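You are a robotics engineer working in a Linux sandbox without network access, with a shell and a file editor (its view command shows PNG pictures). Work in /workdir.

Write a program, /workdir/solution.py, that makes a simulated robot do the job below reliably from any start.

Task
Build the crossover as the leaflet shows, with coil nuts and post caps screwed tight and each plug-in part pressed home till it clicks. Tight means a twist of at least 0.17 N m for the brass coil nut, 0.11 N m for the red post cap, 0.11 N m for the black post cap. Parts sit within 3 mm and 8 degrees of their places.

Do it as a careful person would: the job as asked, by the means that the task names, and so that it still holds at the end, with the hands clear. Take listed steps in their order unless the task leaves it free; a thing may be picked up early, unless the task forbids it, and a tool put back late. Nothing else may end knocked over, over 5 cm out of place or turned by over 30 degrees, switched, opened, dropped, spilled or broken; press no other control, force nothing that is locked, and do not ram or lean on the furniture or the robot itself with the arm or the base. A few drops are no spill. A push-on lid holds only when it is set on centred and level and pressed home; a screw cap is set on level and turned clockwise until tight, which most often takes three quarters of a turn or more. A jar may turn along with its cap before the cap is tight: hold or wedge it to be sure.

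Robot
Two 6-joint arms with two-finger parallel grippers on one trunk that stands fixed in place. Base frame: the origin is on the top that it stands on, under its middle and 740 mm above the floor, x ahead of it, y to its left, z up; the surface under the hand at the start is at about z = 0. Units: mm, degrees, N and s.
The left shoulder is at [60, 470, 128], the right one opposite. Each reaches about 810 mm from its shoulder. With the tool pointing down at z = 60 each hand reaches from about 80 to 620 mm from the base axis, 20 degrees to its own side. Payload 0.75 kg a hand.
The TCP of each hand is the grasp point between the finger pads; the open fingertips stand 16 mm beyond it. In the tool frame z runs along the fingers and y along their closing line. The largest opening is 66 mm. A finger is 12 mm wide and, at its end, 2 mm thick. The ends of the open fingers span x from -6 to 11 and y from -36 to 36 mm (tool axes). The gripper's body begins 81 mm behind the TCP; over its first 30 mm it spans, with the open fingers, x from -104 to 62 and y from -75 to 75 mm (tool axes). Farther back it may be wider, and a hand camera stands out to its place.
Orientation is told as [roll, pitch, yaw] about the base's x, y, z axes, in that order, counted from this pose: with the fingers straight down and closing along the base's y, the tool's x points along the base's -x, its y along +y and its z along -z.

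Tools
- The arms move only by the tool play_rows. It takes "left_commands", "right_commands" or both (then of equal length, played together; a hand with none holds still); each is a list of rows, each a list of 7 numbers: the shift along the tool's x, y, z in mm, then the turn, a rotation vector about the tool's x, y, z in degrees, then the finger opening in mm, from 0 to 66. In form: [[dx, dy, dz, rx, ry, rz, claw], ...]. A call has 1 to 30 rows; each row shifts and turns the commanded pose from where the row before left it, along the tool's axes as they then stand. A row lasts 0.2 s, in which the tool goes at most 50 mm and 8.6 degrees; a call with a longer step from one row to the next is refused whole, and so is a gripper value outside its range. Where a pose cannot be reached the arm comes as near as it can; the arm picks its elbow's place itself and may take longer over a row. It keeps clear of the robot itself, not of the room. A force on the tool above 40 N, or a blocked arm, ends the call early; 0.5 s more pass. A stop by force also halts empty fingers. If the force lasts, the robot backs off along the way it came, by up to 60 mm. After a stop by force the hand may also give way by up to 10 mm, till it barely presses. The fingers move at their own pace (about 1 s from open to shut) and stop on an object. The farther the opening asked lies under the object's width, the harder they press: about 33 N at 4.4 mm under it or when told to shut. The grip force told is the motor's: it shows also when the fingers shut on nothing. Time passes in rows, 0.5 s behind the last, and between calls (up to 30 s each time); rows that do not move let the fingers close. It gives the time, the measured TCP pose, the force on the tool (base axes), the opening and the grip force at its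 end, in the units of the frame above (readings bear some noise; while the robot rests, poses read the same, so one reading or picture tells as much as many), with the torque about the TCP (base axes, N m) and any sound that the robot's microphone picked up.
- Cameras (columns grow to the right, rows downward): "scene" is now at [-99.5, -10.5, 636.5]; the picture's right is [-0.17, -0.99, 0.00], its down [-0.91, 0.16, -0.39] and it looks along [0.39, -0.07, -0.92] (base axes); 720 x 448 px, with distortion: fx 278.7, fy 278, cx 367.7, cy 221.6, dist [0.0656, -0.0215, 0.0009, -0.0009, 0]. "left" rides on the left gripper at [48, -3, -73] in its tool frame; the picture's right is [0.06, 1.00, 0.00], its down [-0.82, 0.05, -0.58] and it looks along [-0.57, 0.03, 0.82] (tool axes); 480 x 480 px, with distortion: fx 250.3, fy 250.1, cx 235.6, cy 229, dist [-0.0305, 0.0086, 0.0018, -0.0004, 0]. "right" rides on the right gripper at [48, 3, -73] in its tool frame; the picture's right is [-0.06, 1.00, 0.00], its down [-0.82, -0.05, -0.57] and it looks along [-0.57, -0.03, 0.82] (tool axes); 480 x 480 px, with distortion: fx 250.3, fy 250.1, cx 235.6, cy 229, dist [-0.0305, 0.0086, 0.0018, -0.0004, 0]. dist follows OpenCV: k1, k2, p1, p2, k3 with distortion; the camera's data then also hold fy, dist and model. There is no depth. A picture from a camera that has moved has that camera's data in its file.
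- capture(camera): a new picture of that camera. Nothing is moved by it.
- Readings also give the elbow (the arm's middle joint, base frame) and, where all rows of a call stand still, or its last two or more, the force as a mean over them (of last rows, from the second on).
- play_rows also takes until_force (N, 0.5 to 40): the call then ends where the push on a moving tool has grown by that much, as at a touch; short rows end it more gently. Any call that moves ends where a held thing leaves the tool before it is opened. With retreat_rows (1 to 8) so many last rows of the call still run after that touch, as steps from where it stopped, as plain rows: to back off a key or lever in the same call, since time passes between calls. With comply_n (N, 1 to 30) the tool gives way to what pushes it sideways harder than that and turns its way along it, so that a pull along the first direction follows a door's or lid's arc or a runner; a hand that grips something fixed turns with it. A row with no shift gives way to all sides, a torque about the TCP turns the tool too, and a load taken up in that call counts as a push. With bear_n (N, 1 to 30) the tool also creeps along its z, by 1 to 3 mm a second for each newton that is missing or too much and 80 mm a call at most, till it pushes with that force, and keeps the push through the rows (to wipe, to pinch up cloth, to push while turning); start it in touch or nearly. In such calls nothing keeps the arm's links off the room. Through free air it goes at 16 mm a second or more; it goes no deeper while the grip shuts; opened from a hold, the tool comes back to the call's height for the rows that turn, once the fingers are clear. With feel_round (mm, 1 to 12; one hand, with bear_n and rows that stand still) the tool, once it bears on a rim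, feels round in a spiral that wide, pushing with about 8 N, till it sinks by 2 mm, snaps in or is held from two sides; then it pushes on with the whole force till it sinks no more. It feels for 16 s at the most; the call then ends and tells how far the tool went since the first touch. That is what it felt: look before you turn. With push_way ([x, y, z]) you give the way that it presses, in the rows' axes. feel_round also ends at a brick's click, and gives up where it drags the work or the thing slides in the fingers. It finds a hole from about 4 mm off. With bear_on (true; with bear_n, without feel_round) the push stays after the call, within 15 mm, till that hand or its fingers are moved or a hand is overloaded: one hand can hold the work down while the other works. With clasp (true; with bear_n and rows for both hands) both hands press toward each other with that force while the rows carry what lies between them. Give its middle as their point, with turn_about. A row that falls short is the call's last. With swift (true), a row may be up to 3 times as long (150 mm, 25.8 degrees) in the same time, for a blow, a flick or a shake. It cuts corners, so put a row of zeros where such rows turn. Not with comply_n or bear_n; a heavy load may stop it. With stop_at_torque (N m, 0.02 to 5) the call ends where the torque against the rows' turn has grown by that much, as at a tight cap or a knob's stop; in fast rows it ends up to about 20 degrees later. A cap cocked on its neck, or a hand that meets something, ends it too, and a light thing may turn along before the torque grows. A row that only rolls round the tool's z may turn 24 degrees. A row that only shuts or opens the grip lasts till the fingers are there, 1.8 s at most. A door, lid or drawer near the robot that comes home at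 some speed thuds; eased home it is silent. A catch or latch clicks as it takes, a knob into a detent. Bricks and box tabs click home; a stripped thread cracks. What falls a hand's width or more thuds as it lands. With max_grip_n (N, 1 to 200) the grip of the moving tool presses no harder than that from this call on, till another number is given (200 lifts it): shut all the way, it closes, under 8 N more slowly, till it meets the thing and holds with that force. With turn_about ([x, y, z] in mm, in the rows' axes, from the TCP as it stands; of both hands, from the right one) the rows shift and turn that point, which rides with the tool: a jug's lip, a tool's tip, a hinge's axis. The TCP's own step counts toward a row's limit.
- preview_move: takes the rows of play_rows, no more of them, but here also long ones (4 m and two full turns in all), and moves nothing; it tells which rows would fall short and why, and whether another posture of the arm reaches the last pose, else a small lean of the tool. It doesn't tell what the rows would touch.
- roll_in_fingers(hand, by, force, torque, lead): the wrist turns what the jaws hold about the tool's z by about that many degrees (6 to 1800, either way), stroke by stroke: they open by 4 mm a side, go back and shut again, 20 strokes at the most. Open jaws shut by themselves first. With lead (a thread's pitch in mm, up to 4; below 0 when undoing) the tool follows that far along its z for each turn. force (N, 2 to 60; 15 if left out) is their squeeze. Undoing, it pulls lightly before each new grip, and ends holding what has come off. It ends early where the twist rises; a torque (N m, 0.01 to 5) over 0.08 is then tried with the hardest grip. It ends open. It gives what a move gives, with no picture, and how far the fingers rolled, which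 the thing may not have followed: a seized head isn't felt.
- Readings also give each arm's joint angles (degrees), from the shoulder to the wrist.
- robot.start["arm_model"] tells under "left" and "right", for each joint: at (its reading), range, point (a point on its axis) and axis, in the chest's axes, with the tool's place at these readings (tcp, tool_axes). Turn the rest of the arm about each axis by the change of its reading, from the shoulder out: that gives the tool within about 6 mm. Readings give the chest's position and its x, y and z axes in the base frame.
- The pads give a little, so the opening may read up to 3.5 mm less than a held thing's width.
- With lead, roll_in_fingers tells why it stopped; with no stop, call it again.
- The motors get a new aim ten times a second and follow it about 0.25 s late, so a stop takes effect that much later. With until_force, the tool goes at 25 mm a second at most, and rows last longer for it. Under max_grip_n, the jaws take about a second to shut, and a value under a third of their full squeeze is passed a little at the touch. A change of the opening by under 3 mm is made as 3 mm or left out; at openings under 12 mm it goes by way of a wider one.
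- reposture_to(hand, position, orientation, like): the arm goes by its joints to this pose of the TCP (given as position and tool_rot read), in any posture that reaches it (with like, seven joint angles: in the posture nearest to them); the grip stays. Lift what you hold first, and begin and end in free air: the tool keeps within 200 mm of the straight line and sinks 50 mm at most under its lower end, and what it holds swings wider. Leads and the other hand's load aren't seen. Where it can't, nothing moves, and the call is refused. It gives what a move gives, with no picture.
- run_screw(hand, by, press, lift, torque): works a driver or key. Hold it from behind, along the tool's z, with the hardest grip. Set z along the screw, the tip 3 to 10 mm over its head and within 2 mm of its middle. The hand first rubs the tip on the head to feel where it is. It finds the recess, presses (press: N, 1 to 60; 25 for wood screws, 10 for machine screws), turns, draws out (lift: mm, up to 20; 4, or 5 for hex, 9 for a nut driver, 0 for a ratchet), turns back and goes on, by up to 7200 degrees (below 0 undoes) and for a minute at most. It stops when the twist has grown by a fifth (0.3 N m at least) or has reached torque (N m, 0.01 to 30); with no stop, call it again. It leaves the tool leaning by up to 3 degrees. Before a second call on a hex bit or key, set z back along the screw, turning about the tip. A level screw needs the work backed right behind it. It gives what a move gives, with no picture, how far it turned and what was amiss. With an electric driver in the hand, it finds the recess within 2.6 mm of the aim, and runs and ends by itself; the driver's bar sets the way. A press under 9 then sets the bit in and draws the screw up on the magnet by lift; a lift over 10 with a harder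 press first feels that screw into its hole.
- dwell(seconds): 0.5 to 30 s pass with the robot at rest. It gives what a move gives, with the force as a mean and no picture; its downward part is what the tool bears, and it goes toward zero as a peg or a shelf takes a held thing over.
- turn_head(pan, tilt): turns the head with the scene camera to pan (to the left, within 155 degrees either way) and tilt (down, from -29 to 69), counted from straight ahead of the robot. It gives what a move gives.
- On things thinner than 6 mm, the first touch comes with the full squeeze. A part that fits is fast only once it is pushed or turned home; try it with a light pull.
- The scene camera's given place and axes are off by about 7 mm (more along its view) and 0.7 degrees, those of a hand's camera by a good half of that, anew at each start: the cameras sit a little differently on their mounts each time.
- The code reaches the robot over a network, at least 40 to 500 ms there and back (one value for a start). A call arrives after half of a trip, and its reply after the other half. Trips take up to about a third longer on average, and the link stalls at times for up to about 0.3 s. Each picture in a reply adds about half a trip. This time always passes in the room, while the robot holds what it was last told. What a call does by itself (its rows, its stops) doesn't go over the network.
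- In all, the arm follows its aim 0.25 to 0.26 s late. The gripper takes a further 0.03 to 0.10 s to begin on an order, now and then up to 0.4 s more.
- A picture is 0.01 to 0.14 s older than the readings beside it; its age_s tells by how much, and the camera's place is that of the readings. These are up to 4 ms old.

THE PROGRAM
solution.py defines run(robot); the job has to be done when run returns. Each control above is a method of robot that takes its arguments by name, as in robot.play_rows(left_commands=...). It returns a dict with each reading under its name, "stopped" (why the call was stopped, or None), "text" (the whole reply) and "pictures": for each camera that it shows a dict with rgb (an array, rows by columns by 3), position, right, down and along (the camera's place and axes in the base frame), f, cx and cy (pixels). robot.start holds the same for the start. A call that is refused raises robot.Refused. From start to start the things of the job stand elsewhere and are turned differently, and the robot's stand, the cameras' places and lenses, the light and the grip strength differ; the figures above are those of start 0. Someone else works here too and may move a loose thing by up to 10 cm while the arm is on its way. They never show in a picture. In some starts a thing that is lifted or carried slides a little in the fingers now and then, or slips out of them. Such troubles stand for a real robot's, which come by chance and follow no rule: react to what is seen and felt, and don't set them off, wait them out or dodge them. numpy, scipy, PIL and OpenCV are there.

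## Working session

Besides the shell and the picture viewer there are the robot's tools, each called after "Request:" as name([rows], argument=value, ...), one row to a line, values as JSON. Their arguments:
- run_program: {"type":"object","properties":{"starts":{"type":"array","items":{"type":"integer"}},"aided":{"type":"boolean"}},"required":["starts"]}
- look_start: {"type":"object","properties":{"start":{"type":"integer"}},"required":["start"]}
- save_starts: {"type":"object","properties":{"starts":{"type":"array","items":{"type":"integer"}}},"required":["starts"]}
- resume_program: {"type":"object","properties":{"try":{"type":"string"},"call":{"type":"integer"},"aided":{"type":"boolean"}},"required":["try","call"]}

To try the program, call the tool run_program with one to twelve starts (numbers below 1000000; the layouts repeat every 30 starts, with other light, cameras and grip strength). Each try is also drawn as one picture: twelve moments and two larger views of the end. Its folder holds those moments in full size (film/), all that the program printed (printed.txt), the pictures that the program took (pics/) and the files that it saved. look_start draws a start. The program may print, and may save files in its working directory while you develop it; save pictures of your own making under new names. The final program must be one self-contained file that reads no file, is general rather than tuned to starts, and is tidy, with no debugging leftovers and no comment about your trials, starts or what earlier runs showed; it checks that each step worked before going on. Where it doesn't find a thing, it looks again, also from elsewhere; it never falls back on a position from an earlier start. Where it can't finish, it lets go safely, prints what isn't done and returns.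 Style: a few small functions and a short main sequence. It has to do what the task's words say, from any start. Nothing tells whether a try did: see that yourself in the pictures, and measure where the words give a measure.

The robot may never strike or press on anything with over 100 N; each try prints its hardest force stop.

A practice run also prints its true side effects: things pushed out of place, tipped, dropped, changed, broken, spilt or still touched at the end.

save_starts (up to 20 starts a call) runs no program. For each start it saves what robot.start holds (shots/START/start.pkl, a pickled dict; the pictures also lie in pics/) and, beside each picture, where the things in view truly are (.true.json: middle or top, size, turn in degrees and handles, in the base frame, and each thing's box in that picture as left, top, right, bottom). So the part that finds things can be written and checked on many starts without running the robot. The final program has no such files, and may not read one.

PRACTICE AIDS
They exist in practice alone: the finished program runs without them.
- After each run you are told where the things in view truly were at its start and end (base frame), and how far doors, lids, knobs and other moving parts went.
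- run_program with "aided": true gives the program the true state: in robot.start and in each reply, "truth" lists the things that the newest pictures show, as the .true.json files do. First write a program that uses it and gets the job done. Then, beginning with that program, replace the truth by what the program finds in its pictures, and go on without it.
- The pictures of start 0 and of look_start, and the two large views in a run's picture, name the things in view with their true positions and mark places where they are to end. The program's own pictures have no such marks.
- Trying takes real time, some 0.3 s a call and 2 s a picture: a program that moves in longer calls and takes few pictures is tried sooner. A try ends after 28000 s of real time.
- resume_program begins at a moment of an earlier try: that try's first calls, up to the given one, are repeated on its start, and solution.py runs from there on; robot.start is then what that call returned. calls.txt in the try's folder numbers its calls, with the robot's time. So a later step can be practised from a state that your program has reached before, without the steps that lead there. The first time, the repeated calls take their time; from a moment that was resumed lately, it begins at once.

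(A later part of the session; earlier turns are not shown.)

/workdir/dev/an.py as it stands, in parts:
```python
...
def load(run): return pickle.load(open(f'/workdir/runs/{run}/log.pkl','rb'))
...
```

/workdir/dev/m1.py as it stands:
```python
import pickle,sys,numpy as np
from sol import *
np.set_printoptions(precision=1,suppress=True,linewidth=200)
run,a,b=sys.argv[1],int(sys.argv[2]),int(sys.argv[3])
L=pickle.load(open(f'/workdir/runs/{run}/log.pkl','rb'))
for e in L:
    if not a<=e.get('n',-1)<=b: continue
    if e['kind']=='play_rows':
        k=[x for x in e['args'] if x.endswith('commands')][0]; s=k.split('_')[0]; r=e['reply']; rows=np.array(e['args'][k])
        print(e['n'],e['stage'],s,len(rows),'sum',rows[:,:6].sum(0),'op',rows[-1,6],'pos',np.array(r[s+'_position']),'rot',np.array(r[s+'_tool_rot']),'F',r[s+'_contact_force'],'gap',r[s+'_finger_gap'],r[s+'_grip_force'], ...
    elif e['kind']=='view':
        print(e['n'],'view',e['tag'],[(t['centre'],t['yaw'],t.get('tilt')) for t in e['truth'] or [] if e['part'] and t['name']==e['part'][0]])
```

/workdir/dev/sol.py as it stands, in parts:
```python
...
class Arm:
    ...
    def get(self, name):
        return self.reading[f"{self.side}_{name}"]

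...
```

```bash
cd /workdir; cat dev/src/60_handling.py
```

```text
# ---------------------------------------------------------------- finding and picking up

def look_outs(bench, first):
    """Takes pictures of a tray, then of the board, then of the other tray. Gives each with its arm."""
    second = bench.other(first)
    for arm, aside in [(first, 270), (first, 70), (second, 70), (second, 270)]:
        park(bench.other(arm))
        arm.opening = 66
        for x, y in [(0, 0), (70, 0), (-70, 0), (0, 80), (0, -80)]:
            target = eased(arm, downward((*bench.board[:2, 3] + (x - 15, arm.sign * (aside + y)), 140), 0, 10))
            if strain(arm, target) == 0:
                travel(arm, target)
                yield arm, arm.look()


def search(bench, part):
    """Gives the arm that sees the loose part stand upright, and the part's frame."""
    sightings = []
    for arm, view in look_outs(bench, bench.right if part.kind == "plug" else bench.left):
        sightings.append((arm, spot_part(view, bench.board, part)))
        if sightings[-1][1].whole > .68:
            break
    arm, fit = max(sightings, key=lambda sighting: sighting[1].whole)
    if fit.whole < .56:
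        raise Trouble(f"the {part.name} was not found")
    return arm, fit.frame


def choose_hold(bench, arm, part, frame):
    """The hand's pose on the part: upright, or as leant as it takes to reach it, and a plug-in's sockets too."""
    ends, yaw, slack = [raised(frame, 22)], 0, 8
    if part.kind == "plug":
        ends, yaw, slack = ends + [bench.place(part, 22)], 90 + 90 * arm.sign, 0
    return min((downward((0, 0, part.grasp), yaw, lean) for lean in LEANS),
               key=lambda hold: max(slack, *(strain(arm, end @ hold) for end in ends)))


def refit(arm, part, frame, leeway):
    """The part's frame as it is seen now. With no leeway, it is taken on trust."""
    if leeway is None:
        return frame
    starts = [frame @ pose((x, y, 0)) for x, y in [(0, 0), (5, 0), (-5, 0), (0, 5), (0, -5)]]
    fit = fit_part([arm.look()], part, starts, leeway)
    if fit.whole < .48:
        raise Trouble(f"the {part.name} is no longer where it was")
    return fit.frame


def centred(part, held):
    """The jaws centre a part and square it up; only its place and lean along them are left open."""
    square = pose((held[0, 3], 0, held[2, 3]), (0, np.degrees(np.arctan2(held[0, 2], held[2, 2])), 0))
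    yaw = yaw_of(inv(square) @ held)
    return square @ pose(turn=(0, 0, yaw if part.rolls else 180 * round(yaw / 180)))


def gape(part):
    return min(66, part.width + 19)


def holds(arm):
    return arm.opening == 0 and arm.get("finger_gap") > 4


def check_grip(arm, part):
    if not holds(arm) or arm.get("finger_gap") > part.width + 2.5:
        raise Trouble(f"the {part.name} is not in the fingers")


def close_in(arm, part, frame, hold, leeway):
    """Comes on to the part from over its top in stages, with a new look at each, and grips it."""
    frame = refit(arm, part, frame, leeway)
    for height, within in [(part.height + 2, (1.5, 1.5, 3)), (0, (.7, .7, 1))]:
        goal = eased(arm, frame @ raised(hold, height)) if height else frame @ hold
        arm.go(goal, step=12)
        arm.settle(goal, within, 6)
        frame = refit(arm, part, frame, leeway)
    arm.grip(0)
    arm.held, arm.clicked = centred(part, inv(arm.pose()) @ frame), False
    check_grip(arm, part)


def grasp(bench, arm, part, frame, leeway=(4, 4, .2, .1, .1, 1.5)):
    park(bench.other(arm))
    hold = choose_hold(bench, arm, part, frame)
    arm.opening = gape(part)
    travel(arm, eased(arm, frame @ raised(hold, 55)))
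    close_in(arm, part, frame, hold, leeway)


def pick(bench, arm, part, frame):
    grasp(bench, arm, part, frame)
    arm.origin = arm.pose()
    arm.go(raised(arm.pose(), 18), step=5)
    check_grip(arm, part)


def let_go(arm, part):
    arm.relax()
    arm.grip(max(arm.opening, gape(part)))
    arm.origin = None


def withdraw(arm, part):
    """Opens the hand, lifts it clear and unwinds the wrist."""
    let_go(arm, part)
    if arm.pose()[2, 3] < CLEAR + 20:
        arm.go(eased(arm, raised(arm.pose(), 45)), step=12)
    if abs(arm.wound() + arm.sign * 50) > 110:
        arm.roll(-arm.sign * 50 - arm.wound(), 24)


# ---------------------------------------------------------------- carrying and putting down

NUDGES = [(0, 0, 0), (0, 0, 0), (1.5, 0, 2), (-1.5, 0, -2), (0, 0, 0), (0, 1.5, 2), (0, -1.5, -2), (2.8, 0, 0),
          (0, 0, 0), (-2.8, 0, 0), (1.6, 1.6, 4), (-1.6, -1.6, -4), (0, 0, 0), (1.6, -1.6, -4), (-1.6, 1.6, 4)]


def nudged(frame, nudge):
    return frame @ pose((*nudge[:2], 0), (0, 0, nudge[2]))


def follow_slide(view, part, held):
    """The part's pose in the hand: as before, unless it is clearly seen to have slid.

    A roll is only read high up, away from the shadow and the print that would pass for the edges of the part's base."""
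    frame = view.tool @ held
    yaws, roll = ((-10, 0, 10), 6) if part.rolls and frame[2, 3] > BOARD_TOP + 35 else ([0], .1)
    starts = [nudged(raised(frame, -drop), (0, 0, yaw)) for drop in (0, 4, 8, 12) for yaw in yaws]
    stayed = fit_part([view], part, [frame], (.4, .4, .2, .1, .2, .1), (1.5, 1, .8))
    slid = fit_part([view], part, starts, (.8, .3, 3, .2, 3, roll), (3, 2, 1.5, 1, .8))
    seen = centred(part, inv(view.tool) @ slid.frame)
    change = untwist(inv(held) @ seen)
    clearly = slid.whole > 1.2 * stayed.whole and (norm(change[:3]) > 3.5 or abs(change[4]) > 10)
    return seen if slid.whole > .4 and (clearly or part.rolls) else held


def sight(arm, part):
    check_grip(arm, part)
    view = arm.look()
    arm.held = follow_slide(view, part, arm.held)
    return view


def carry(arm, part, frame):
    """Brings the held part over this frame, high enough to clear the others."""
    level = CLEAR + part.grasp + (12 if part.kind == "plug" else 0)
    target = frame @ inv(arm.held)
    travel(arm, above(arm, raised(target, 15), level), level)
    return sight(arm, part)


def slip_in(arm, goal, depth):
    """Lowers the hand lightly from just above goal. If it does not sink by this depth, lifts it again."""
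    arm.settle(raised(goal, 3), (.4, .4, 1.5))
    arm.press(raised(goal, -depth - 1), 3)
    if arm.pose()[2, 3] < goal[2, 3] - depth / 2:
        return True
    arm.relax()
    arm.go(raised(goal, 4), step=4)
    return False


def creep(arm, start, goal):
    """Feels its way down from start to goal. Gives by how many mm something made it stop short."""
    arm.go(start, step=12)
    arm.settle(start, (.5, .5, 2))
    way = goal[:3, 3] - start[:3, 3]
    for gone in np.arange(4, norm(way) + 1, 4):
        arm.press(pose(gone * unit(way)) @ start, 2, step=3)
        left = (goal[:3, 3] - arm.pose()[:3, 3]) @ unit(way)
        if left > norm(way) - gone + 2:
            break
    return left


def set_down(arm, part, goal):
    """Lowers the hand toward goal till the part stands on something, and lets go of it."""
    creep(arm, raised(goal, 16), raised(goal, -12))
    withdraw(arm, part)


def engage(bench, arm, part):
    """Lowers the part till it slips on to its stud or into its sockets."""
    for tries, nudge in enumerate(NUDGES):
        if tries % 4 == 0:
            bench.see_board(carry(arm, part, bench.place(part, part.touch)))
            arm.go(bench.place(part, part.touch + 6) @ inv(arm.held), step=12)
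        bench.see_board(sight(arm, part))
        goal = nudged(bench.place(part, part.touch), nudge) @ inv(arm.held)
        if slip_in(arm, goal, min(6, part.touch - part.rest)):
            return
    raise Trouble(f"the {part.name} does not go on to {part.spot}")


# ---------------------------------------------------------------- fastening

def height_on_spot(bench, arm, part):
    """How high the part is seen to sit on its spot; None if it is not seen there."""
    view = arm.look()
    bench.see_board(view)
    starts = [bench.place(part, height) for height in np.unique(np.linspace(part.seat, part.rest, 4))]
    fit = fit_part([view], part, starts, (.3, .3, 2, .1, .1, .5), (2, 1.5, 1, .8))
    return apply(inv(bench.board), fit.frame[:3, 3])[2] if fit.whole > .42 else None


def slide_home(bench, arm, part):
    goal = bench.place(part, 0) @ inv(arm.held)
    arm.press(goal, 3, step=4)
    if arm.pose()[2, 3] > goal[2, 3] + 5:
        raise Trouble(f"the {part.name} sticks on its stud")


def click_home(bench, arm, part):
    for force in (6, 10, 14, 18, 22, 26):
        if not arm.clicked and arm.get("contact_force")[2] < 29:
            arm.press(bench.place(part, 0) @ inv(arm.held), force)
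    if not arm.clicked:
        raise Trouble(f"the {part.name} did not click")


def regrip(bench, arm, part):
    """Winds the open hand back and takes a new, centred grip. Gives the part's height."""
    let_go(arm, part)
    arm.roll(-160 - arm.wound(), 24)
    height = height_on_spot(bench, arm, part)
    if height is None:
        raise Trouble(f"the {part.name} is not on {part.spot}")
    arm.settle(downward(bench.place(part, height + part.grasp + 1)[:3, 3], yaw_of(arm.pose())), (.7, .7, 1.5), 6)
    arm.grip(0)
    check_grip(arm, part)
    return height


def tighten(arm, part):
    """Turns on in small steps till the wrist feels clearly more twist than the part needs."""
    twists = []
    while len(twists) < 14 and arm.wound() < 168:
        arm.roll(2.5, 2.5)
        twists.append(arm.get("moment")[2])
        if len(twists) > 1 and twists[-1] > part.torque + .14 and twists[-2] > part.torque + .04:
            return True
    return len(twists) == 14 and min(twists[-4:]) > part.torque + .07


def screw_home(bench, arm, part):
    """A nut that sinks right down and then spins idly is upside down."""
    aslant = abs(arm.held[0, 3]) > 2.5 or abs(arm.held[0, 2]) > .06
    height, idle = regrip(bench, arm, part) if aslant else part.rest, 0
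    for _ in range(14):
        angle, nearly_home = 160 - arm.wound(), height - part.seat < 2.2
        resists = arm.roll(angle, 12 if nearly_home else 22, angle / 360, stop_at_torque=.1)
        if resists and nearly_home and tighten(arm, part):
            return
        height, idle = regrip(bench, arm, part), idle + (nearly_home and not resists)
        if idle > 6 and not part.closed:
            turn_over(bench, arm, part)
            break
    raise Trouble(f"the {part.name} on {part.spot} does not get tight")
```

```bash
cd /workdir; for s in 151 153 154 157 161 163 167 172 173 174 176 178; do echo "== $s"; grep -E "went wrong|Stopped|!!|Traceback|\*\*|built" runs/038_start$s/printed.txt | grep -v "torque grew\|heard: snap" | cut -c1-220 | head -20; done
```

```text
== 151
The crossover is built.
== 153
The crossover is built.
== 154
The crossover is built.
== 157
The crossover is built.
== 161
The crossover is built.
== 163
The crossover is built.
== 167
[197]      ** travel ['stopped in row 12 (left hand): the held thing left the tool; the commanded pose is now the measured one']
A step went wrong: stopped in row 12 (left hand): the held thing left the tool; the commanded pose is now the measured one.
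The crossover is built.
== 172
The crossover is built.
== 173
A step went wrong: the brass coil nut is no longer where it was.
The crossover is built.
== 174
The crossover is built.
== 176
[234]      ** travel ['stopped in row 8 (right hand): the held thing left the tool; the commanded pose is now the measured one']
A step went wrong: stopped in row 8 (right hand): the held thing left the tool; the commanded pose is now the measured one.
The crossover is built.
== 178
The crossover is built.
```

```bash
cd /workdir; grep -n -i "yellow\|snap\|click" runs/038_start151/printed.txt | cut -c1-220 | head -60; cat dev/logwrap.py | head -120
```

```text
315:[498]      ** click_home ['heard: snap']
334:[530]      ** click_home ['heard: snap']
339:[535]     search yellow capacitor/C3 -> r [ 289.4 -278.4   19.     0.     0.   100.6]
343:[546]      grasp r yellow capacitor/C3 -> None [   0.5    0.    19.7   -0.  -180.    -0. ]
348:[559]     engage r yellow capacitor/C3 -> None
349:[560]      ** click_home ['heard: snap']
351:[563]    install yellow capacitor/C3 -> None
373:[588]      ** click_home ['heard: snap']
394:[615]      ** click_home ['heard: snap']
419:[647]      ** click_home ['heard: snap']

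import pickle, time, functools, traceback, sys
np.set_printoptions(precision=2, suppress=True, linewidth=200)
LOG = []; STAGE=['']; CUR=[None]; ARMS=[]; BENCH=None; TOWORLD=np.eye(4); LAST={}
class Spy:
    def __init__(self, robot):
        self._r = robot; self.start = robot.start; self.Refused = robot.Refused; self.last_truth = robot.start.get("truth"); self.n = 0
    def __getattr__(self, name):
        f = getattr(self._r, name)
        def g(**k):
            r = f(**k); self.n += 1
            if r.get("truth"): self.last_truth = r["truth"]
            if name != "capture":
                LOG.append(dict(kind=name, n=self.n, args=k, stage='/'.join(STAGE[2:]), reply={a: b for a, b in r.items() if a not in ("pictures", "truth", "text")}))
                x=[l for l in r["text"].split("\n") if l and not l.startswith(("clock", "left_", "right_", "chest", "head", "left joints", "right joints", "stops so far"))]
                if r['stopped'] or x: print(f'[{self.n}]      ** {STAGE[-1]}',x)
            return r
        return g
def savelog(): pickle.dump(LOG, open("log.pkl", "wb"))
def nowtruth(name=None): return [t for t in ROBOT.last_truth or [] if name is None or t['name']==name]
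def tfr(t,part):
    c=apply(TOWORLD,t['centre']); z=np.mean(t['foot_top_z'])-part.height/2+(6 if part.kind=='plug' else 0)
    return pose((c[0],c[1],z),(0,0,t['yaw']%180 if part.kind=='plug' else 0))
def vs_truth(part,frame):
    T=nowtruth(part.name)
    if not T or frame is None: return ''
    t=min(T,key=lambda t:norm(tfr(t,part)[:3,3]-frame[:3,3])); f=tfr(t,part); d=frame[:3,3]-f[:3,3]
    return 'err %s'%np.round(d,1)+(' yaw %.0f'%(untwist(frame)[5]-untwist(f)[5]) if part.kind=='plug' else '')+' tilt %s'%t.get('tilt')
def fmt(x):
    if isinstance(x,np.ndarray) and x.shape==(4,4): return str(np.round(untwist(x),1))
    if isinstance(x,Part): return x.name+'/'+x.spot
    if isinstance(x,Fit): return 'fit %.2f %.2f '%(x.share,x.whole)+fmt(x.frame)
    if isinstance(x,Arm): return x.side[0]
    if isinstance(x,(Bench,View)): return ''
    if isinstance(x,tuple): return ' '.join(map(fmt,x))
    return str(np.round(x,1)) if isinstance(x,(np.ndarray,float)) else str(x)
def traced(f,show=True):
    @functools.wraps(f)
    def g(*a,**k):
        STAGE.append(f.__name__)
        for x in a:
            if isinstance(x,Part): CUR[0]=x
        try:
            if f.__name__=='install': mark(a[1].spot+a[1].kind)
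            r=f(*a,**k)
            if show: print(f'[{ROBOT.n}]',' '*len(STAGE),f.__name__,*[fmt(x) for x in a if isinstance(x,(Arm,Part))],'->',fmt(r),*([fmt(a[1].held)] if f.__name__=='grasp' else []))
            return r
        finally: STAGE.pop()
    return g
_look=Arm.look
def look_logged(self):
    v=_look(self)
    LOG.append(dict(kind='view',side=self.side,view={k:x for k,x in v.__dict__.items() if k not in('rgb','open')},tag='/'.join(STAGE[2:]),clock=self.reading['clock'],truth=ROBOT.last_truth,mount=self.mount,
        part=tuple(CUR[0] or ()),n=ROBOT.n,board=BENCH.board if BENCH and hasattr(BENCH,'board') else None,held=self.held))
    for t in nowtruth():
        if 'tilt' not in t or t['name']=='brass coil nut' or (CUR[0] and t['name']==CUR[0].name and self.get('grip_force')>5): LAST.pop(t['name'],None); continue
        o=LAST.get(t['name'])
        if o and (norm(np.subtract(o['centre'],t['centre']))>2.5 or abs(o['tilt']-t['tilt'])>3): print('      !! MOVED',t['name'],o['centre'],'->',t['centre'],'yaw',o['yaw'],t['yaw'],'tilt',t['tilt'],STAGE[2:])
        LAST[t['name']]=t
    return v
Arm.look=look_logged
_fit_part=fit_part
def fit_part(view,part,starts,*a):
    f=_fit_part(view,part,starts,*a); x=''; view=view[0]
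    if STAGE[-1]=='fit_fallen': return f
    if STAGE[-1]=='sight' and len(starts)==1: return f
    elif STAGE[-1]=='sight':
        arm=[m for m in ARMS if m.opening==0][0]; x='slide '+fmt(inv(arm.held)@centred(part,inv(view.tool)@f.frame))+' held '+vs_truth(part,view.tool@arm.held)+' gap %.1f'%view.gap
    else: x=vs_truth(part,f.frame)
    print(f'[{ROBOT.n}]          {STAGE[-1]} whole %.2f'%f.whole,x); LOG.append(dict(kind='fit',stage=STAGE[-1],part=tuple(part),fit=tuple(f),n=ROBOT.n)); return f
_press=Arm.press
def press_logged(self,goal,force,**o):
    r=_press(self,goal,force,**o)
    if STAGE[-1]!='creep': print(f'[{ROBOT.n}]        press {force} off',self.pose()[:3,3]-goal[:3,3],'F',self.get('contact_force'))
    return r
Arm.press=press_logged
_roll=Arm.roll
def roll_logged(self,angle,rate,*a,**o):
    w=self.wound(); r=_roll(self,angle,rate,*a,**o)
    if self.get('grip_force')>5: print(f'[{ROBOT.n}]        roll {self.wound()-w:.0f} to {self.wound():.0f} p',apply(inv(BENCH.board),self.pose()[:3,3])-spot(CUR[0].spot,CUR[0].grasp),'Mz',self.get('moment')[2],'gap',self.get('finger_gap'),self.get('grip_force'))
    return r
Arm.roll=roll_logged
def mark(tag):
    LOG.append(dict(kind='mark',tag=tag,n=ROBOT.n,arms=[{k:(v.copy() if hasattr(v,'copy') else v) for k,v in a.__dict__.items() if k not in('robot','reading')} for a in ARMS[:2]],world=(BENCH.board,TOWORLD),
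        bench={k:v for k,v in BENCH.__dict__.items() if k not in('left','right')},
        readings=[{k:v for k,v in a.reading.items() if k not in('pictures','truth')} for a in ARMS[:2]])); print('MARK',tag,ROBOT.n,'t=%.0f'%max(a.reading['clock'] for a in ARMS))
def restore(run,tag):
    global TOWORLD,BENCH
    m=[e for e in pickle.load(open(f'/workdir/runs/{run}/log.pkl','rb')) if e['kind']=='mark' and e['tag']==tag][0]
    BENCH=Bench.__new__(Bench); BENCH.__dict__.update(m['bench']); TOWORLD=m['world'][1]; ROBOT.n=m['n']
    for d,r in zip(m['arms'],m['readings']):
        a=Arm.__new__(Arm); a.__dict__.update(d); a.robot=ROBOT; a.reading=r; ARMS.append(a)
    BENCH.left,BENCH.right=ARMS; return BENCH
_bench=Bench.__init__
def bench_logged(self,left,right):
    global BENCH,TOWORLD
    ARMS[:]=left,right; BENCH=self; _bench(self,left,right)
    tb=nowtruth('crossover board') or [t for t in ROBOT.start.get('truth') or [] if t['name']=='crossover board']
    if tb: TOWORLD=self.board@inv(pose((*tb[0]['centre'][:2],BOARD_TOP),(0,0,-90)))
    LOG.append(dict(kind='world',toworld=TOWORLD,board=self.board)); print('board',self.board[:3,3],[a.offsets for a in ARMS])
Bench.__init__=bench_logged
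_see=Bench.see_board
def see_logged(self,view):
    b=self.board; f=fit_outline([view], lambda *_: PRINT, self.board, (3, 3, .5, .2, .2, 1)); t=nowtruth('crossover board'); d=untwist(inv(b)@f.frame)[[0,1,2,5]]
    if f.share<.55 or norm(d)>1.2: print('          board %.2f %.2f'%(f.share,f.whole),'moved',d,'vs truth',f.frame[:2,3]-apply(TOWORLD,t[0]['centre'])[:2] if t else '')
    _see(self,view)
Bench.see_board=see_logged
def true_place(part,near):
    T=[t for e in LOG[::-1] if e['kind']=='view' for t in e['truth'] or [] if t['name']==part.name][:1 if 'nut' not in part.name else 6]
    return min(((apply(TOWORLD,t['centre']),t) for t in T),key=lambda x:norm(x[0]-near)) if T else (np.zeros(3),{})
_examine=examine
_merit=merit; MERIT=[0]
def merit(v,p,f): MERIT[:]=_merit(v,p,f),f.whole; return MERIT[0]
def examine(bench,arm,part,place):
    MERIT[:]=[0]; r=_examine(bench,arm,part,place); MERIT[0]=r[0]; print('        merit',np.array(MERIT),end=''); c,t=true_place(part,place); print('        candidate',place,'off truth',place-c,'tilt',t.get('tilt'),
        *(['centre err',apply(r[1],(0,0,(part.height-(12 if part.kind=='plug' else 0))/2))-c,'tilt %.0f'%np.degrees(np.arccos(min(1,r[1][2,2])))] if r[0]>.5 else [])); return r
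TRACE=['hunt','creep','lay_aside','pick_fallen','hand_over','search','grasp','engage','set_down','tighten','install','height_on_spot','calibrate','free_hands','slip_in']
QUIET=['fit_fallen','examine','close_in','carry','sight','regrip','screw_home','click_home','slide_home','let_go','travel','refit','pick','withdraw','inspect']
def begin(robot):
    global ROBOT
```

```bash
cd /workdir; sed -n 296,425p runs/038_start151/printed.txt | cut -c1-200; ls runs/038_start151 runs/038_start151/film
```

```text
[448]          sight whole 0.59 slide [ 0.1  0.  -0.1 -0.   0.1  0. ] held err [-0.3  0.3  1. ] yaw -2 tilt 1 gap 19.3
[454]        press 3 off [ 0.43 -0.26  4.65] F [-1.6, -3.6, 10.1]
[456]      slip_in r -> False
[457]          sight whole 0.59 slide [-0.1 -0.  -0.  -0.   0.2  0. ] held err [-0.9  0.4  0. ] yaw -3 tilt 1 gap 19.3
          board 0.55 0.20 moved [-0.    0.08 -0.51  0.  ] vs truth [ 0.16 -0.23]
[460]        press 3 off [0.39 0.17 4.16] F [-1.5, -3.9, 9.6]
[462]      slip_in r -> False
[463]          sight whole 0.59 slide [-0.1 -0.  -0.1 -0.   0.6  0.1] held err [-0.4  0.4 -0.3] yaw -2 tilt 1 gap 19.3
[468]        press 3 off [ 0.37 -0.55  5.47] F [-3.7, -5.0, 9.6]
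[470]      slip_in r -> False
[471]          sight whole 0.57 slide [-0.  -0.   0.  -0.   0.2  0. ] held err [ 0.2  1.3 -0.1] yaw -2 tilt 1 gap 19.3
          board 0.55 0.20 moved [-0.56  0.31  0.05  0.01] vs truth [0.32 0.22]
[482]        press 3 off [ 0.38 -0.2   6.46] F [-0.2, -0.7, 16.0]
[484]      slip_in r -> False
[486]          sight whole 0.58 slide [-0.3 -0.   0.3 -0.   0.7  1.1] held err [ 0.2  1.6 -0. ] yaw -2 tilt 2 gap 19.3
[488]          sight whole 0.59 slide [ 0.   0.  -0.1 -0.   0.1 -0. ] held err [ 0.2  0.1 -0.8] yaw -1 tilt 0 gap 19.3
[497]        press 3 off [ 0.21 -0.14  1.96] F [-1.7, -3.1, 7.2]
[497]      slip_in r -> True
[497]     engage r blue plug-in capacitor/C1 -> None
[498]      ** click_home ['heard: snap']
[498]        press 6 off [ 0.19 -0.15  0.65] F [2.8, 4.9, 15.6]
[501]    install blue plug-in capacitor/C1 -> None
MARK C2plug 501 t=1041
[503]          search whole 0.77 err [ 0.7 -0.3  0.4] yaw -0 tilt 0
[503]     search red capacitor/C2 -> r [ 228.2 -289.4   19.     0.     0.   100.7]
[505]          refit whole 0.79 err [0.4 0.2 0. ] yaw 0 tilt 0
[507]          refit whole 0.79 err [ 0.3 -0.1  0.2] yaw 0 tilt 0
[515]          refit whole 0.83 err [ 0.3 -0.3  0.6] yaw 0 tilt 0
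[516]      grasp r red capacitor/C2 -> None [  0.    0.   19.7   0.  179.6   0. ]
[519]          sight whole 0.55 slide [-0.   0.   0.8  0.  -1.3  0. ] held err [ 0.1  0.2 -0.6] yaw 0 tilt 1 gap 14.8
          board 0.55 0.32 moved [-0.22  0.21  0.95 -0.02] vs truth [0.41 0.16]
[521]          sight whole 0.48 slide [-0.2  0.   0.4  0.   1.2  0. ] held err [-0.   0.8 -0.7] yaw -0 tilt 1 gap 14.8
          board 0.49 0.22 moved [ 0.4  -0.01  0.09 -0.01] vs truth [ 0.41 -0.25]
[527]        press 3 off [-0.37  0.09  2.15] F [-1.8, -1.0, 4.4]
[527]      slip_in r -> True
[527]     engage r red capacitor/C2 -> None
[528]        press 6 off [-0.27  0.09  3.85] F [1.3, 1.9, 9.7]
[529]        press 10 off [-0.01 -0.1   2.57] F [-0.9, -1.5, 14.5]
[530]      ** click_home ['heard: snap']
[530]        press 14 off [-0.11  0.24 -1.44] F [0.2, 1.8, 15.9]
[533]    install red capacitor/C2 -> None
MARK C3plug 533 t=1108
[535]          search whole 0.83 err [ 0.9 -1.4 -1.2] yaw -0 tilt 0
[535]     search yellow capacitor/C3 -> r [ 289.4 -278.4   19.     0.     0.   100.6]
[537]          refit whole 0.80 err [ 0.2 -0.1  0. ] yaw 0 tilt 0
[540]          refit whole 0.79 err [ 0.1 -0.4  0.4] yaw 0 tilt 0
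[545]          refit whole 0.79 err [ 0.1 -0.4  1.5] yaw 0 tilt 0
[546]      grasp r yellow capacitor/C3 -> None [   0.5    0.    19.7   -0.  -180.    -0. ]
[549]          sight whole 0.56 slide [-0.1  0.   0.4  0.  -0.6  0. ] held err [0.2 1.2 0.3] yaw 0 tilt 2 gap 14.8
[551]          sight whole 0.55 slide [ 1.   0.  -0.   0.  -3.3  0. ] held err [-0.1 -0.2  0.5] yaw 0 tilt 0 gap 14.8
[559]        press 3 off [0.22 0.17 0.29] F [-1.9, -5.2, 4.7]
[559]      slip_in r -> True
[559]     engage r yellow capacitor/C3 -> None
[560]      ** click_home ['heard: snap']
[560]        press 6 off [0.11 0.28 0.5 ] F [1.1, 2.4, 9.3]
[563]    install yellow capacitor/C3 -> None
MARK R1plug 563 t=1171
[565]          search whole 0.83 err [ 2.   0.6 -0.3] yaw -0 tilt 0
[565]          search whole 0.82 err [ 2.   0.6 -0.3] yaw -0 tilt 0
[565]          search whole 0.17 err [-42.   53.6  -0. ] yaw -10 tilt 0
[565]          search whole 0.25 err [38.6 37.5 -0.1] yaw -2 tilt 0
[565]          search whole 0.19 err [79.5 56.3  0.2] yaw -11 tilt 0
[565]          search whole 0.18 err [  32.3 -138.1   -0. ] yaw -4 tilt 0
[565]          search whole 0.23 err [ 4.9 23.3  0. ] yaw -37 tilt 0
[565]          search whole 0.10 err [  84.5 -156.6   -0. ] yaw -11 tilt 0
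[565]     search white resistor/R1 -> r [ 335.5 -186.4   19.     0.     0.   100.9]
[567]          refit whole 0.85 err [0.7 0.2 0.2] yaw -0 tilt 0
[569]          refit whole 0.85 err [0.2 0.2 0.6] yaw 0 tilt 0
[573]          refit whole 0.84 err [0.5 0.  0.9] yaw -0 tilt 0
[574]      grasp r white resistor/R1 -> None [   0.6    0.    20.6   -0.  -179.9   -0. ]
[577]          sight whole 0.67 slide [ 0.1  0.  -0.1  0.  -0.2  0. ] held err [-0.3  0.9 -0.1] yaw 0 tilt 0 gap 14.8
[579]          sight whole 0.65 slide [ 0.3  0.   0.1  0.  -1.1  0. ] held err [-0.   0.2  0.6] yaw 0 tilt 0 gap 14.8
          board 0.55 0.28 moved [ 0.27  0.24  0.35 -0.01] vs truth [ 0.49 -0.35]
[586]        press 3 off [-0.27  0.38  1.9 ] F [0.1, 0.7, 6.8]
[586]      slip_in r -> True
[586]     engage r white resistor/R1 -> None
[587]        press 6 off [-0.15  0.03  0.62] F [1.0, 1.2, 9.6]
[588]      ** click_home ['heard: snap']
[588]        press 10 off [-0.03 -0.11 -1.  ] F [1.6, 5.5, 18.7]
[591]    install white resistor/R1 -> None
MARK R2plug 591 t=1231
[593]          search whole 0.86 err [0.8 0.8 0.1] yaw -0 tilt 0
[593]          search whole 0.29 err [ 88.5 118.   -0.1] yaw -23 tilt 0
[593]          search whole 0.23 err [ 29.3 117.3   0.3] yaw -6 tilt 0
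[593]          search whole 0.28 err [ 11.5 108.4  -0. ] yaw -82 tilt 0
[593]          search whole 0.48 err [237.5  63.8  -0. ] yaw -12 tilt 0
[593]     search green resistor/R2 -> r [ 212.2 -210.2   19.     0.     0.   100.8]
[595]          refit whole 0.80 err [ 0.1 -1.2  0.2] yaw -0 tilt 0
[597]          refit whole 0.82 err [ 0.9 -0.1  0.3] yaw -0 tilt 0
[600]          refit whole 0.82 err [0.7 0.  0.5] yaw 0 tilt 0
[601]      grasp r green resistor/R2 -> None [   0.1    0.    19.7   -0.  -179.9   -0. ]
[604]          sight whole 0.65 slide [ 0.1  0.   0.1  0.  -2.1  0. ] held err [-0.3  0.3 -0.4] yaw 0 tilt 1 gap 14.8
          board 0.52 0.30 moved [-0.04 -0.34 -0.55 -0.  ] vs truth [ 0.15 -0.31]
[606]          sight whole 0.54 slide [ 0.5  0.  -0.1  0.  -2.9  0. ] held err [-0.4 -0.3 -0.4] yaw 0 tilt 0 gap 14.8
          board 0.53 0.24 moved [ 0.17  0.13  0.38 -0.05] vs truth [ 0.28 -0.48]
[614]        press 3 off [-0.03  0.21  1.9 ] F [1.0, 1.8, 8.2]
[614]      slip_in r -> True
[614]     engage r green resistor/R2 -> None
[615]      ** click_home ['heard: snap']
[615]        press 6 off [-0.07 -0.14 -0.82] F [1.1, 4.9, 10.5]
[618]    install green resistor/R2 -> None
MARK F1plug 618 t=1288
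[620]          search whole 0.82 err [1.2 0.1 0.2] yaw -0 tilt 0
[620]          search whole 0.18 err [ 36.3 129.4  -0. ] yaw -17 tilt 0
[620]          search whole 0.26 err [ 73.9 -83.8  -0. ] yaw -89 tilt 0
[620]          search whole 0.22 err [ 47.9 -80.4  -0.1] yaw 4 tilt 0
[620]          search whole 0.27 err [61.8 20.8 -0.1] yaw 2 tilt 0
[620]          search whole 0.21 err [-27.9 -95.2  -0. ] yaw -8 tilt 0
[620]          search whole 0.20 err [ -55.9 -100.4   -0. ] yaw 0 tilt 0
[620]          search whole 0.22 err [ 16.8 -95.3  -0. ] yaw 12 tilt 0
[620]     search orange fuse/F1 -> r [ 273.7 -198.9   19.     0.     0.   100.8]
[622]          refit whole 0.80 err [0.9 0.  0.2] yaw -0 tilt 0
[624]          refit whole 0.83 err [ 1.  -0.2  0.4] yaw 0 tilt 0
[628]          refit whole 0.79 err [0.5 0.  0.6] yaw 0 tilt 0
[629]      grasp r orange fuse/F1 -> None [  -0.4    0.    19.4   -0.  -179.9   -0. ]
[632]          sight whole 0.66 slide [-0.2  0.  -0.2  0.   0.3  0. ] held err [-0.2  0.2 -0.3] yaw 0 tilt 0 gap 14.8
          board 0.51 0.27 moved [-0.3   0.44  0.06  0.06] vs truth [ 0.72 -0.19]
[634]          sight whole 0.65 slide [ 0.5  0.  -0.5  0.   1.3  0. ] held err [-0.2 -0.4  0.1] yaw 0 tilt 0 gap 14.8
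          board 0.55 0.24 moved [ 0.4  -0.31 -0.07 -0.03] vs truth [ 0.41 -0.59]
[645]        press 3 off [-0.07  0.19  2.02] F [1.6, 2.1, 8.0]
[645]      slip_in r -> True
[645]     engage r orange fuse/F1 -> None
[646]        press 6 off [0.05 0.   1.82] F [1.9, 5.0, 10.2]
[647]      ** click_home ['heard: snap']
[647]        press 10 off [-0.04 -0.21 -0.47] F [1.7, 3.8, 11.8]
[650]    install orange fuse/F1 -> None
The crossover is built.



runs/038_start151:
calls.txt
film
film.png
log.pkl
pics
printed.txt
solution.py

runs/038_start151/film:
00_0s.png
01_52s.png
02_101s.png
03_168s.png
04_241s.png
05_338s.png
06_471s.png
07_646s.png
08_845s.png
09_1041s.png
10_1220s.png
11_1357s.png
```

```bash
cd /workdir; cat dev/src/40_arm.py; cat dev/src/70_main.py
```

```text
# ---------------------------------------------------------------- one arm with its camera

JOINTS = [0, 1, 3, 4, 5, 6]
STIFFNESS = 3.5
FINGER = np.array([(14.11, 13.9, -12), (8.67, .38, 16.55), (-1.08, -.15, 15.16), (-17.85, 4.61, -30)])


def finger_corners(gap):
    return [(FINGER + (0, gap / 2, 0)) * (1, side, 1) for side in (1, -1)]


def finger_outline(gap):
    lines = []
    for side, corners in zip((1, -1), finger_corners(gap)):
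        for a, b, outward in zip(corners, corners[1:], [(1, 0, 0), (0, -side, 0), (0, -side, 0)]):
            lines.append(segment(a, b, outward, DARK, trim=2.5))
    return np.vstack(lines)


class Arm:
    """Moves and looks in true coordinates, once it has been calibrated on the board.

    held is the gripped part's pose in the hand; origin is where the hand can put it back, as long as it is loose."""

    def __init__(self, robot, side):
        self.robot, self.side, self.reading = robot, side, robot.start
        self.sign = 1 if side == "left" else -1
        self.model = robot.start["arm_model"][side]
        self.chest = from_axes(robot.start["chest position"], robot.start["chest axes"])
        self.shoulder = apply(self.chest, self.model["point"][1])
        self.aim = self.read_pose()
        self.opening = 66.0
        self.read_mount = inv(self.aim) @ View(robot.start["pictures"][side]).read
        self.held = self.origin = None
        self.clicked = False
        self.forget()

    def forget(self):
        self.mount, self.base = self.read_mount, np.eye(4)
        self.offsets, self.bias = np.zeros(6), np.zeros(6)

    def get(self, name):
        return self.reading[f"{self.side}_{name}"]

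    def joints(self):
        return np.array(self.get("joint angles"))[JOINTS]

    def read_pose(self):
        turn = Rotation.from_euler("xyz", self.get("tool_rot"), degrees=True).as_rotvec(degrees=True)
        return pose(self.get("position"), turn) @ FINGERS_DOWN

    def forward(self, joints):
        frame = self.chest
        for joint, angle in zip(JOINTS, joints):
            point = np.array(self.model["point"][joint])
            turn = pose(turn=unit(np.array(self.model["axis"][joint])) * (angle - self.model["at"][joint]))
            frame = frame @ pose(point - apply(turn, point)) @ turn
        return frame @ from_axes(self.model["tcp"], self.model["tool_axes"])

    def inverse(self, target):
        joints = self.joints()
        for _ in range(40):
            here = inv(self.forward(joints))
            error = untwist(here @ target)
            if norm(error) < .02:
                return joints
            slopes = np.stack([untwist(here @ self.forward(joints + .01 * e)) / .01 for e in np.eye(6)], 1)
            change = np.linalg.lstsq(slopes, error, rcond=None)[0]
            joints = joints + change / max(1, abs(change).max() / 15)
            joints[2] = max(joints[2], 2)
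        raise Trouble(f"the {self.side} hand cannot reach {np.round(target[:3, 3])}")

    def correction(self, joints):
        """What turns a read pose into the true one."""
        return self.base @ self.forward(joints + self.offsets) @ inv(self.forward(joints))

    def pose(self):
        return self.correction(self.joints()) @ self.read_pose()

    def look(self):
        view = View(self.robot.capture(camera=self.side)["pictures"][self.side])
        view.joints, view.gap = self.joints(), self.get("finger_gap")
        view.read_tool, view.tool = self.read_pose(), self.pose()
        view.pose = view.tool @ self.mount
        view.hide([view.pixels(view.tool, corners) for corners in finger_corners(view.gap)])
        return view

    def rows_to(self, aim, step=35.0):
        """Rows along the straight line from the present aim to a new one."""
        shift, turn = aim[:3, 3] - self.aim[:3, 3], untwist(inv(self.aim) @ aim)[3:]
        count = int(max(1, np.ceil(norm(shift) / step), np.ceil(norm(turn) / 8)))
        rows = []
        for _ in range(count):
            six = np.r_[shift @ self.aim[:3, :3], turn] / count
            rows.append([*map(float, six), float(self.opening)])
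            self.aim = self.aim @ twist(six)
        return rows

    def still(self, count):
        return [[0.0] * 6 + [float(self.opening)]] * count

    def play(self, rows, **options):
        """Tells whether the torque asked for was met. Any other stop is a trouble."""
        for first in range(0, len(rows), 30):
            self.reading = self.robot.play_rows(**{f"{self.side}_commands": rows[first:first + 30]}, **options)
            self.clicked |= any(sound in str(self.reading.get("heard")) for sound in ("snap", "click"))
            stop = self.reading["stopped"] or next((key for key in self.reading if "out of reach" in key), None)
            if stop:
                self.catch_up()
                if "torque grew" in stop:
                    return True
                raise Trouble(stop)
        return False

    def catch_up(self):
        """Takes the hand to be commanded to where it is."""
        self.aim, self.bias = self.read_pose(), np.zeros(6)

    def solve(self, target):
        return self.inverse(inv(self.base) @ target) - self.offsets

    def friction(self, target):
        """By how many degrees each joint trails its command there."""
        return np.array([.09, .5 + norm((target[:3, 3] - self.shoulder)[:2]) / 900, .36, .03, .03, .08])

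    def go(self, *targets, step=35.0):
        """The command runs ahead by each joint's friction, and is taken back at the end so that nothing creeps on."""
        joints, way, rows = self.inverse(self.read_pose()), np.zeros(6), []
        for target in targets:
            goal = self.solve(target)
            way = np.clip(way + (goal - joints) / .1, -1, 1)
            ahead = self.bias + way * self.friction(target)
            if abs(goal - joints).max() > .5:
                rows += self.rows_to(self.forward(joints + ahead))
            rows += self.rows_to(self.forward(goal + ahead), step)
            joints = goal
        self.play(rows + self.still(2) + self.rows_to(self.forward(joints + self.bias)))

    def swing(self, target):
        """Goes there by the joints, so that the wrist rolls the way that it has room for."""
        joints, goal = self.inverse(self.read_pose()), self.solve(target)
        goal[5] = (goal[5] + 180) % 360 - 180
        steps = np.linspace(joints, goal, int(abs(goal - joints).max() / 6) + 2)[1:]
        self.play([row for step in steps for row in self.rows_to(self.forward(step + self.bias))] + self.still(2))
        self.catch_up()

    def press(self, goal, force, step=2.0):
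        """Aims past goal by as much as each joint yields to the force, so that the push is straight down."""
        joints = self.solve(goal)
        levers = np.array([self.forward(joints + .01 * e)[2, 3] for e in np.eye(6)]) - self.forward(joints)[2, 3]
        ahead = self.friction(goal) * np.clip((joints - self.solve(raised(goal, 5))) / .1, -1, 1)
        yielding = -force * np.degrees(levers / .01) / 1000 / STIFFNESS
        self.play(self.rows_to(self.forward(joints + self.bias + ahead + yielding), step) + self.still(2))

    def relax(self):
        self.play(self.rows_to(self.forward(self.inverse(self.read_pose()) + self.bias), 8))

    def roll(self, angle, rate, advance=0.0, **options):
        """Turns the wrist alone, clockwise as seen from behind the hand."""
        count = int(max(1, np.ceil(abs(angle) / rate)))
        self.aim = self.aim @ pose((0, 0, advance), (0, 0, angle))
        return self.play([[0, 0, advance / count, 0, 0, angle / count, float(self.opening)]] * count + self.still(2),
                         **options)

    def wound(self):
        """How far the wrist stands clockwise of its middle."""
        return -self.sign * self.joints()[5]

    def grip(self, opening):
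        self.opening = opening
        self.play(self.still(1))

    def settle(self, goal, within, tries=10):
        """Goes on correcting till the readings say that the hand is at the goal, or just clear of what it touches."""
        held_back, bias = 0, self.bias
        for _ in range(tries):
            error = self.pose()[:3, 3] - goal[:3, 3]
            short, push = -error @ goal[:3, 2], -np.dot(self.get("contact_force"), goal[:3, 2])
            if short > .5 and push > 6.5:
                goal, held_back, self.bias = goal @ pose((0, 0, -short - 1)), held_back + short, bias
                if held_back > 4:
                    raise Trouble(f"something is in the way of the {self.side} hand")
            elif (abs(error) < within).all():
                return
            else:
                self.bias = self.bias + .6 * (self.solve(goal) - self.inverse(self.read_pose()))
            self.go(goal)


def find_mount(arm, view):
    """Where the camera truly sits on the gripper, from the outline of the open fingers."""
    outline, view.open[4:-4, 4:-4] = finger_outline(view.gap), 1
    fits = [fit_outline([view], lambda *_: outline, view.pose @ inv(arm.read_mount) @ pose(shift),
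                        (4, 4, 4, .1, .1, .1), (8, 5, 3, 2, 1.2, .8, .6), arm.read_mount)
            for shift in product(range(-10, 11, 5), repeat=3)]
    best = max(fits, key=lambda fit: fit.whole)
    return untwist(inv(arm.read_mount) @ inv(best.frame) @ view.pose), best.share


def calibrate(arm, board, sightings):
    """Fits the joints' offsets, the arm's stand and the camera's tilt to pictures of the board."""
    mounts = [find_mount(arm, view) for view, _ in sightings]
    clear = [six for six, share in mounts if share > .92 * max(share for _, share in mounts)]
    by_fingers = arm.read_mount @ twist(np.median(clear, 0))
    tips = pose((4, 0, 16))
    spread = np.array([.1, .4, .4, 6, 3, 6] + [20, 20, 8, .2, .2, 6] + [.4] * 3)

    def misfit(scaled):
        values = scaled * spread
        arm.offsets, arm.base = values[:6], pose(arm.shoulder) @ twist(values[6:12]) @ pose(-arm.shoulder)
        arm.mount = tips @ pose(turn=values[12:]) @ inv(tips) @ by_fingers
        errors = [untwist(inv(arm.correction(view.joints) @ view.read_tool) @ board @ camera @ inv(arm.mount))
                  for view, camera in sightings]
        return np.r_[np.ravel(np.divide(errors, [.5, .5, .5, .2, .2, .2])), scaled]

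    solution = least_squares(misfit, np.zeros(15), method="lm", max_nfev=120)
    return np.sqrt(np.mean(np.square(misfit(solution.x))))


# ---------------------------------------------------------------- the job

ATTEMPTS = 10
FASTEN = {"coil": slide_home, "thread": screw_home, "plug": click_home}
HANDOVERS = [(-45, -10), (-25, -18), (0, -26), (25, -26)]


def rest_place(bench, part):
    """Where the part can be stood for the time being: a plug-in on its sockets, the others where both hands reach."""
    if part.kind == "plug":
        return bench.place(part, part.rest)
    return min((bench.place(part, 0, where) for where in HANDOVERS),
               key=lambda at: max(strain(arm, raised(at, 65) @ FINGERS_DOWN) for arm in (bench.left, bench.right)))


def stand_aside(bench, arm, part):
    frame = rest_place(bench, part)
    carry(arm, part, frame)
    set_down(arm, part, frame @ inv(arm.held))
    return frame


def fetch(bench, owner, part, attempt):
    """Gets the part into a hand that reaches its spot, and gives that hand's arm."""
    arm, frame = attempt and hunt(bench, part, LIKELY if attempt % 2 else SURE) or search(bench, part)
    lying = frame[2, 2] < .7
    if lying:
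        arm = recover(bench, arm, part, frame, attempt)
    else:
        yaw = 90 if part.kind == "plug" else (0, 0, -80, -45, 45)[attempt % 5]
        pick(bench, arm, part, min(twins(part, frame),
                                   key=lambda twin: 10 * abs(twin[2, 1]) - np.cos(np.radians(yaw_of(twin) - yaw))))
    if part.kind == "plug" or arm is owner and not lying:
        return arm
    pick(bench, owner, part, stand_aside(bench, arm, part))
    return owner


def inspect(bench, arm, part):
    """Looks at the part's spot from above. Gives the part's height there, or None."""
    arm.opening = gape(part)
    frame = bench.place(part, part.seat)
    travel(arm, eased(arm, raised(frame @ choose_hold(bench, arm, part, frame), 45)))
    return height_on_spot(bench, arm, part)


def free_hands(bench, part):
    """Puts back what a hand still carries, and lifts both hands clear."""
    for arm in (bench.left, bench.right):
        if arm.origin is not None and holds(arm):
            arm.swing(above(arm, arm.pose(), CLEAR + 50))
            arm.swing(above(arm, arm.origin, CLEAR + 50))
            set_down(arm, part, arm.origin)
        withdraw(arm, part)


def install(bench, part):
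    """Puts the part on its spot and makes it fast. After a trouble it goes on from where the part then is."""
    owner = bench.left if SPOTS[part.spot][0] < -40 else bench.right
    on_spot = False
    for attempt in range(ATTEMPTS):
        try:
            if attempt:
                free_hands(bench, part)
                bench.refind_board(owner)
            arm, height = owner, inspect(bench, owner, part) if on_spot else None
            on_spot = False
            if height is None:
                arm = fetch(bench, owner, part, attempt)
                engage(bench, arm, part)
            else:
                grasp(bench, arm, part, bench.place(part, height), None)
            arm.origin, on_spot = None, part.kind == "thread" or height is None
            FASTEN[part.kind](bench, arm, part)
            return carefully(withdraw, arm, part)
        except Trouble as trouble:
            print(f"A step went wrong: {trouble}.")
    carefully(free_hands, bench, part)
    raise Trouble(f"the {part.name} could not be fitted")


def carefully(step, *arguments):
    """For steps that the job can do without."""
    try:
        step(*arguments)
    except Trouble as trouble:
        print(f"A step went wrong: {trouble}.")


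def run(robot):
    arms, todo = (Arm(robot, "left"), Arm(robot, "right")), list(PARTS)
    try:
        bench = Bench(*arms)
        while todo:
            install(bench, todo[0])
            todo.pop(0)
        print("The crossover is built.")
    except (Trouble, robot.Refused) as trouble:
        print(f"Stopped: {trouble}. Not done: " + ", ".join(f"{part.name} on {part.spot}" for part in todo))
    for arm in arms:
        carefully(park, arm)
```

```bash
cd /workdir; python3 - <<'E'
import pickle,numpy as np
for s in (151,174,154,153):
    L=pickle.load(open(f'runs/038_start{s}/log.pkl','rb'))
    print('==',s)
    last={}
    for e in L:
        if e['kind']=='view':
            for t in e['truth'] or []:
                if t['name'] in('yellow capacitor',):
                    key=(tuple(t['centre']),t.get('tilt'))
                    if last.get(t['name'])!=key:
                        print(e['n'],e['tag'],t['name'],t['centre'],t.get('tilt'),t['foot_top_z'],t['yaw'], {k:v for k,v in t.items() if k not in('name','centre','tilt','foot_top_z','yaw','box','size','handles')})
                    last[t['name']]=key
E
```

```text
== 151
3  yellow capacitor [287.0, -280.0, 27.0] 0 [7.0, 47.0] -79.0 {}
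446 engage/carry/sight yellow capacitor [288.0, -280.0, 27.0] 0 [7.0, 47.0] -79.0 {}
549 engage/carry/sight yellow capacitor [291.0, 48.0, 92.0] 2 [71.0, 112.0] -90.0 {}
551 engage/sight yellow capacitor [286.0, 48.0, 43.0] 0 [23.0, 63.0] -90.0 {}
565 search yellow capacitor [288.0, 48.0, 32.0] 0 [12.0, 52.0] -90.0 {}
== 174
3  yellow capacitor [274.0, -288.0, 27.0] 0 [7.0, 47.0] -90.0 {}
508 engage/carry/sight yellow capacitor [275.0, -288.0, 27.0] 0 [7.0, 47.0] -90.0 {}
547 engage/carry/sight yellow capacitor [288.0, 45.0, 92.0] 2 [72.0, 113.0] -90.0 {}
549 engage/sight yellow capacitor [290.0, 47.0, 49.0] 1 [29.0, 69.0] -91.0 {}
558 search yellow capacitor [289.0, 47.0, 31.0] 1 [10.0, 51.0] -90.0 {}
== 154
3  yellow capacitor [237.0, -292.0, 27.0] 0 [7.0, 47.0] -83.0 {}
410 engage/carry/sight yellow capacitor [238.0, -292.0, 27.0] 0 [7.0, 47.0] -83.0 {}
464 engage/carry/sight yellow capacitor [240.0, 50.0, 89.0] 1 [69.0, 109.0] -90.0 {}
466 engage/sight yellow capacitor [238.0, 46.0, 44.0] 1 [23.0, 64.0] -90.0 {}
474 search yellow capacitor [239.0, 48.0, 31.0] 0 [11.0, 51.0] -90.0 {}
== 153
3  yellow capacitor [240.0, -319.0, 27.0] 0 [7.0, 47.0] -87.0 {}
449 engage/carry/sight yellow capacitor [239.0, -3.0, 94.0] 1 [74.0, 114.0] -90.0 {}
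451 engage/sight yellow capacitor [238.0, -4.0, 47.0] 1 [27.0, 67.0] -90.0 {}
465 search yellow capacitor [239.0, -3.0, 30.0] 0 [10.0, 50.0] -90.0 {}
```

```bash
cd /workdir/dev; python3 m1.py 038_start151 549 566 | cut -c1-260
```

```text
549 view engage/carry/sight [([291.0, 48.0, 92.0], -90.0, 2)]
550 engage right 8 sum [-0.8  4.3 42.9 -1.4  1.8 -0.3] op 0.0 pos [290.   46.1  52.7] rot [-1.6  2.5 93.9] F [3.1, 5.9, 0.7] gap 14.8 32.7 t 1145.0 
551 view engage/sight [([286.0, 48.0, 43.0], -90.0, 0)]
552 engage/slip_in right 4 sum [ 0.3 -1.   1.3  0.  -0.1  0. ] op 0.0 pos [292.   45.5  52.6] rot [-1.6  2.4 93.9] F [1.1, 4.3, 1.2] gap 14.8 32.8 t 1147.4 
553 engage/slip_in right 5 sum [-0.3 -0.1 -1.4 -0.  -0.1 -0. ] op 0.0 pos [292.   45.3  52.5] rot [-1.6  2.4 93.9] F [-0.6, -1.7, -1.2] gap 14.8 33.1 t 1149.3 
554 engage/slip_in right 5 sum [-0.3 -0.  -1.5 -0.  -0.1 -0. ] op 0.0 pos [291.8  46.3  56.5] rot [-1.6  2.2 93.8] F [0.4, 0.9, -0.7] gap 14.8 32.8 t 1151.2 
555 engage/slip_in right 4 sum [ 0.4 -0.   0.9 -0.   0.  -0.1] op 0.0 pos [291.   43.8  51.5] rot [-1.2  2.8 93.9] F [-1.4, -2.3, -1.4] gap 14.8 33.2 t 1153.0 
556 engage/slip_in right 5 sum [-1.2 -0.8 -2.2  0.2 -0.3 -0. ] op 0.0 pos [292.2  45.4  51.8] rot [-1.5  2.2 94.3] F [0.8, 0.8, -0.4] gap 14.8 33.3 t 1154.9 
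557 engage/slip_in right 5 sum [-0.1  0.1 -1.9  0.   0.   0.2] op 0.0 pos [293.3  47.6  61.4] rot [-1.9  1.8 93.9] F [2.0, 3.5, 0.6] gap 14.8 33.3 t 1156.9 
558 engage/slip_in right 5 sum [ 0.9  1.   3.8 -0.2  0.3 -0. ] op 0.0 pos [292.2  46.5  56.1] rot [-1.6  2.3 94. ] F [0.4, -0.1, -0.4] gap 14.8 32.8 t 1158.8 
559 engage/slip_in right 17 sum [ 2.6  2.7 29.2 -1.   1.9 -0.2] op 0.0 pos [292.3  46.3  45.3] rot [-1.6  2.4 94. ] F [-1.9, -5.2, 4.7] gap 14.8 32.9 t 1163.2 
560 click_home right 8 sum [ 1.   1.  11.1 -0.3  0.6 -0.1] op 0.0 pos [292.2  46.4  40.5] rot [-1.6  2.3 94. ] F [1.1, 2.4, 9.3] gap 14.8 32.8 t 1165.7 snap
561 withdraw/let_go right 4 sum [ -4.8  -3.7 -25.9   1.4  -2.6   0.2] op 0.0 pos [292.4  46.3  41.1] rot [-1.5  2.4 94.1] F [-2.0, -5.7, -6.0] gap 14.8 33.0 t 1167.5 
562 withdraw/let_go right 1 sum [0. 0. 0. 0. 0. 0.] op 36.0 pos [292.5  46.4  41.3] rot [-1.5  2.3 94. ] F [-0.9, -2.9, -1.7] gap 35.9 0.0 t 1168.8 
563 withdraw right 8 sum [  0.9  -1.8 -45.8   1.3  -2.7   0.2] op 36.0 pos [293.6  46.9  85.5] rot [-2.8 -0.2 93.9] F [1.9, 5.6, 1.2] gap 35.9 0.1 t 1171.4 
564 search/travel right 19 sum [ 221.7 -149.4  -41.9   -7.2   11.3   89.2] op 66.0 pos [ 279.1 -247.2  145.5] rot [-0.6  9.3  4.5] F [1.7, 1.2, 1.1] gap 65.8 0.1 t 1176.2 
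565 view search [([333.0, -190.0, 25.0], -79.0, 0)]
566 pick/grasp/travel right 20 sum [ -75.2   -7.9   44.5   10.9   -5.4 -100.4] op 35.0 pos [ 333.6 -192.7   87.1] rot [  0.8   3.1 105.7] F [0.0, 0.6, 0.0] gap 34.8 0.0 t 1182.6 
```

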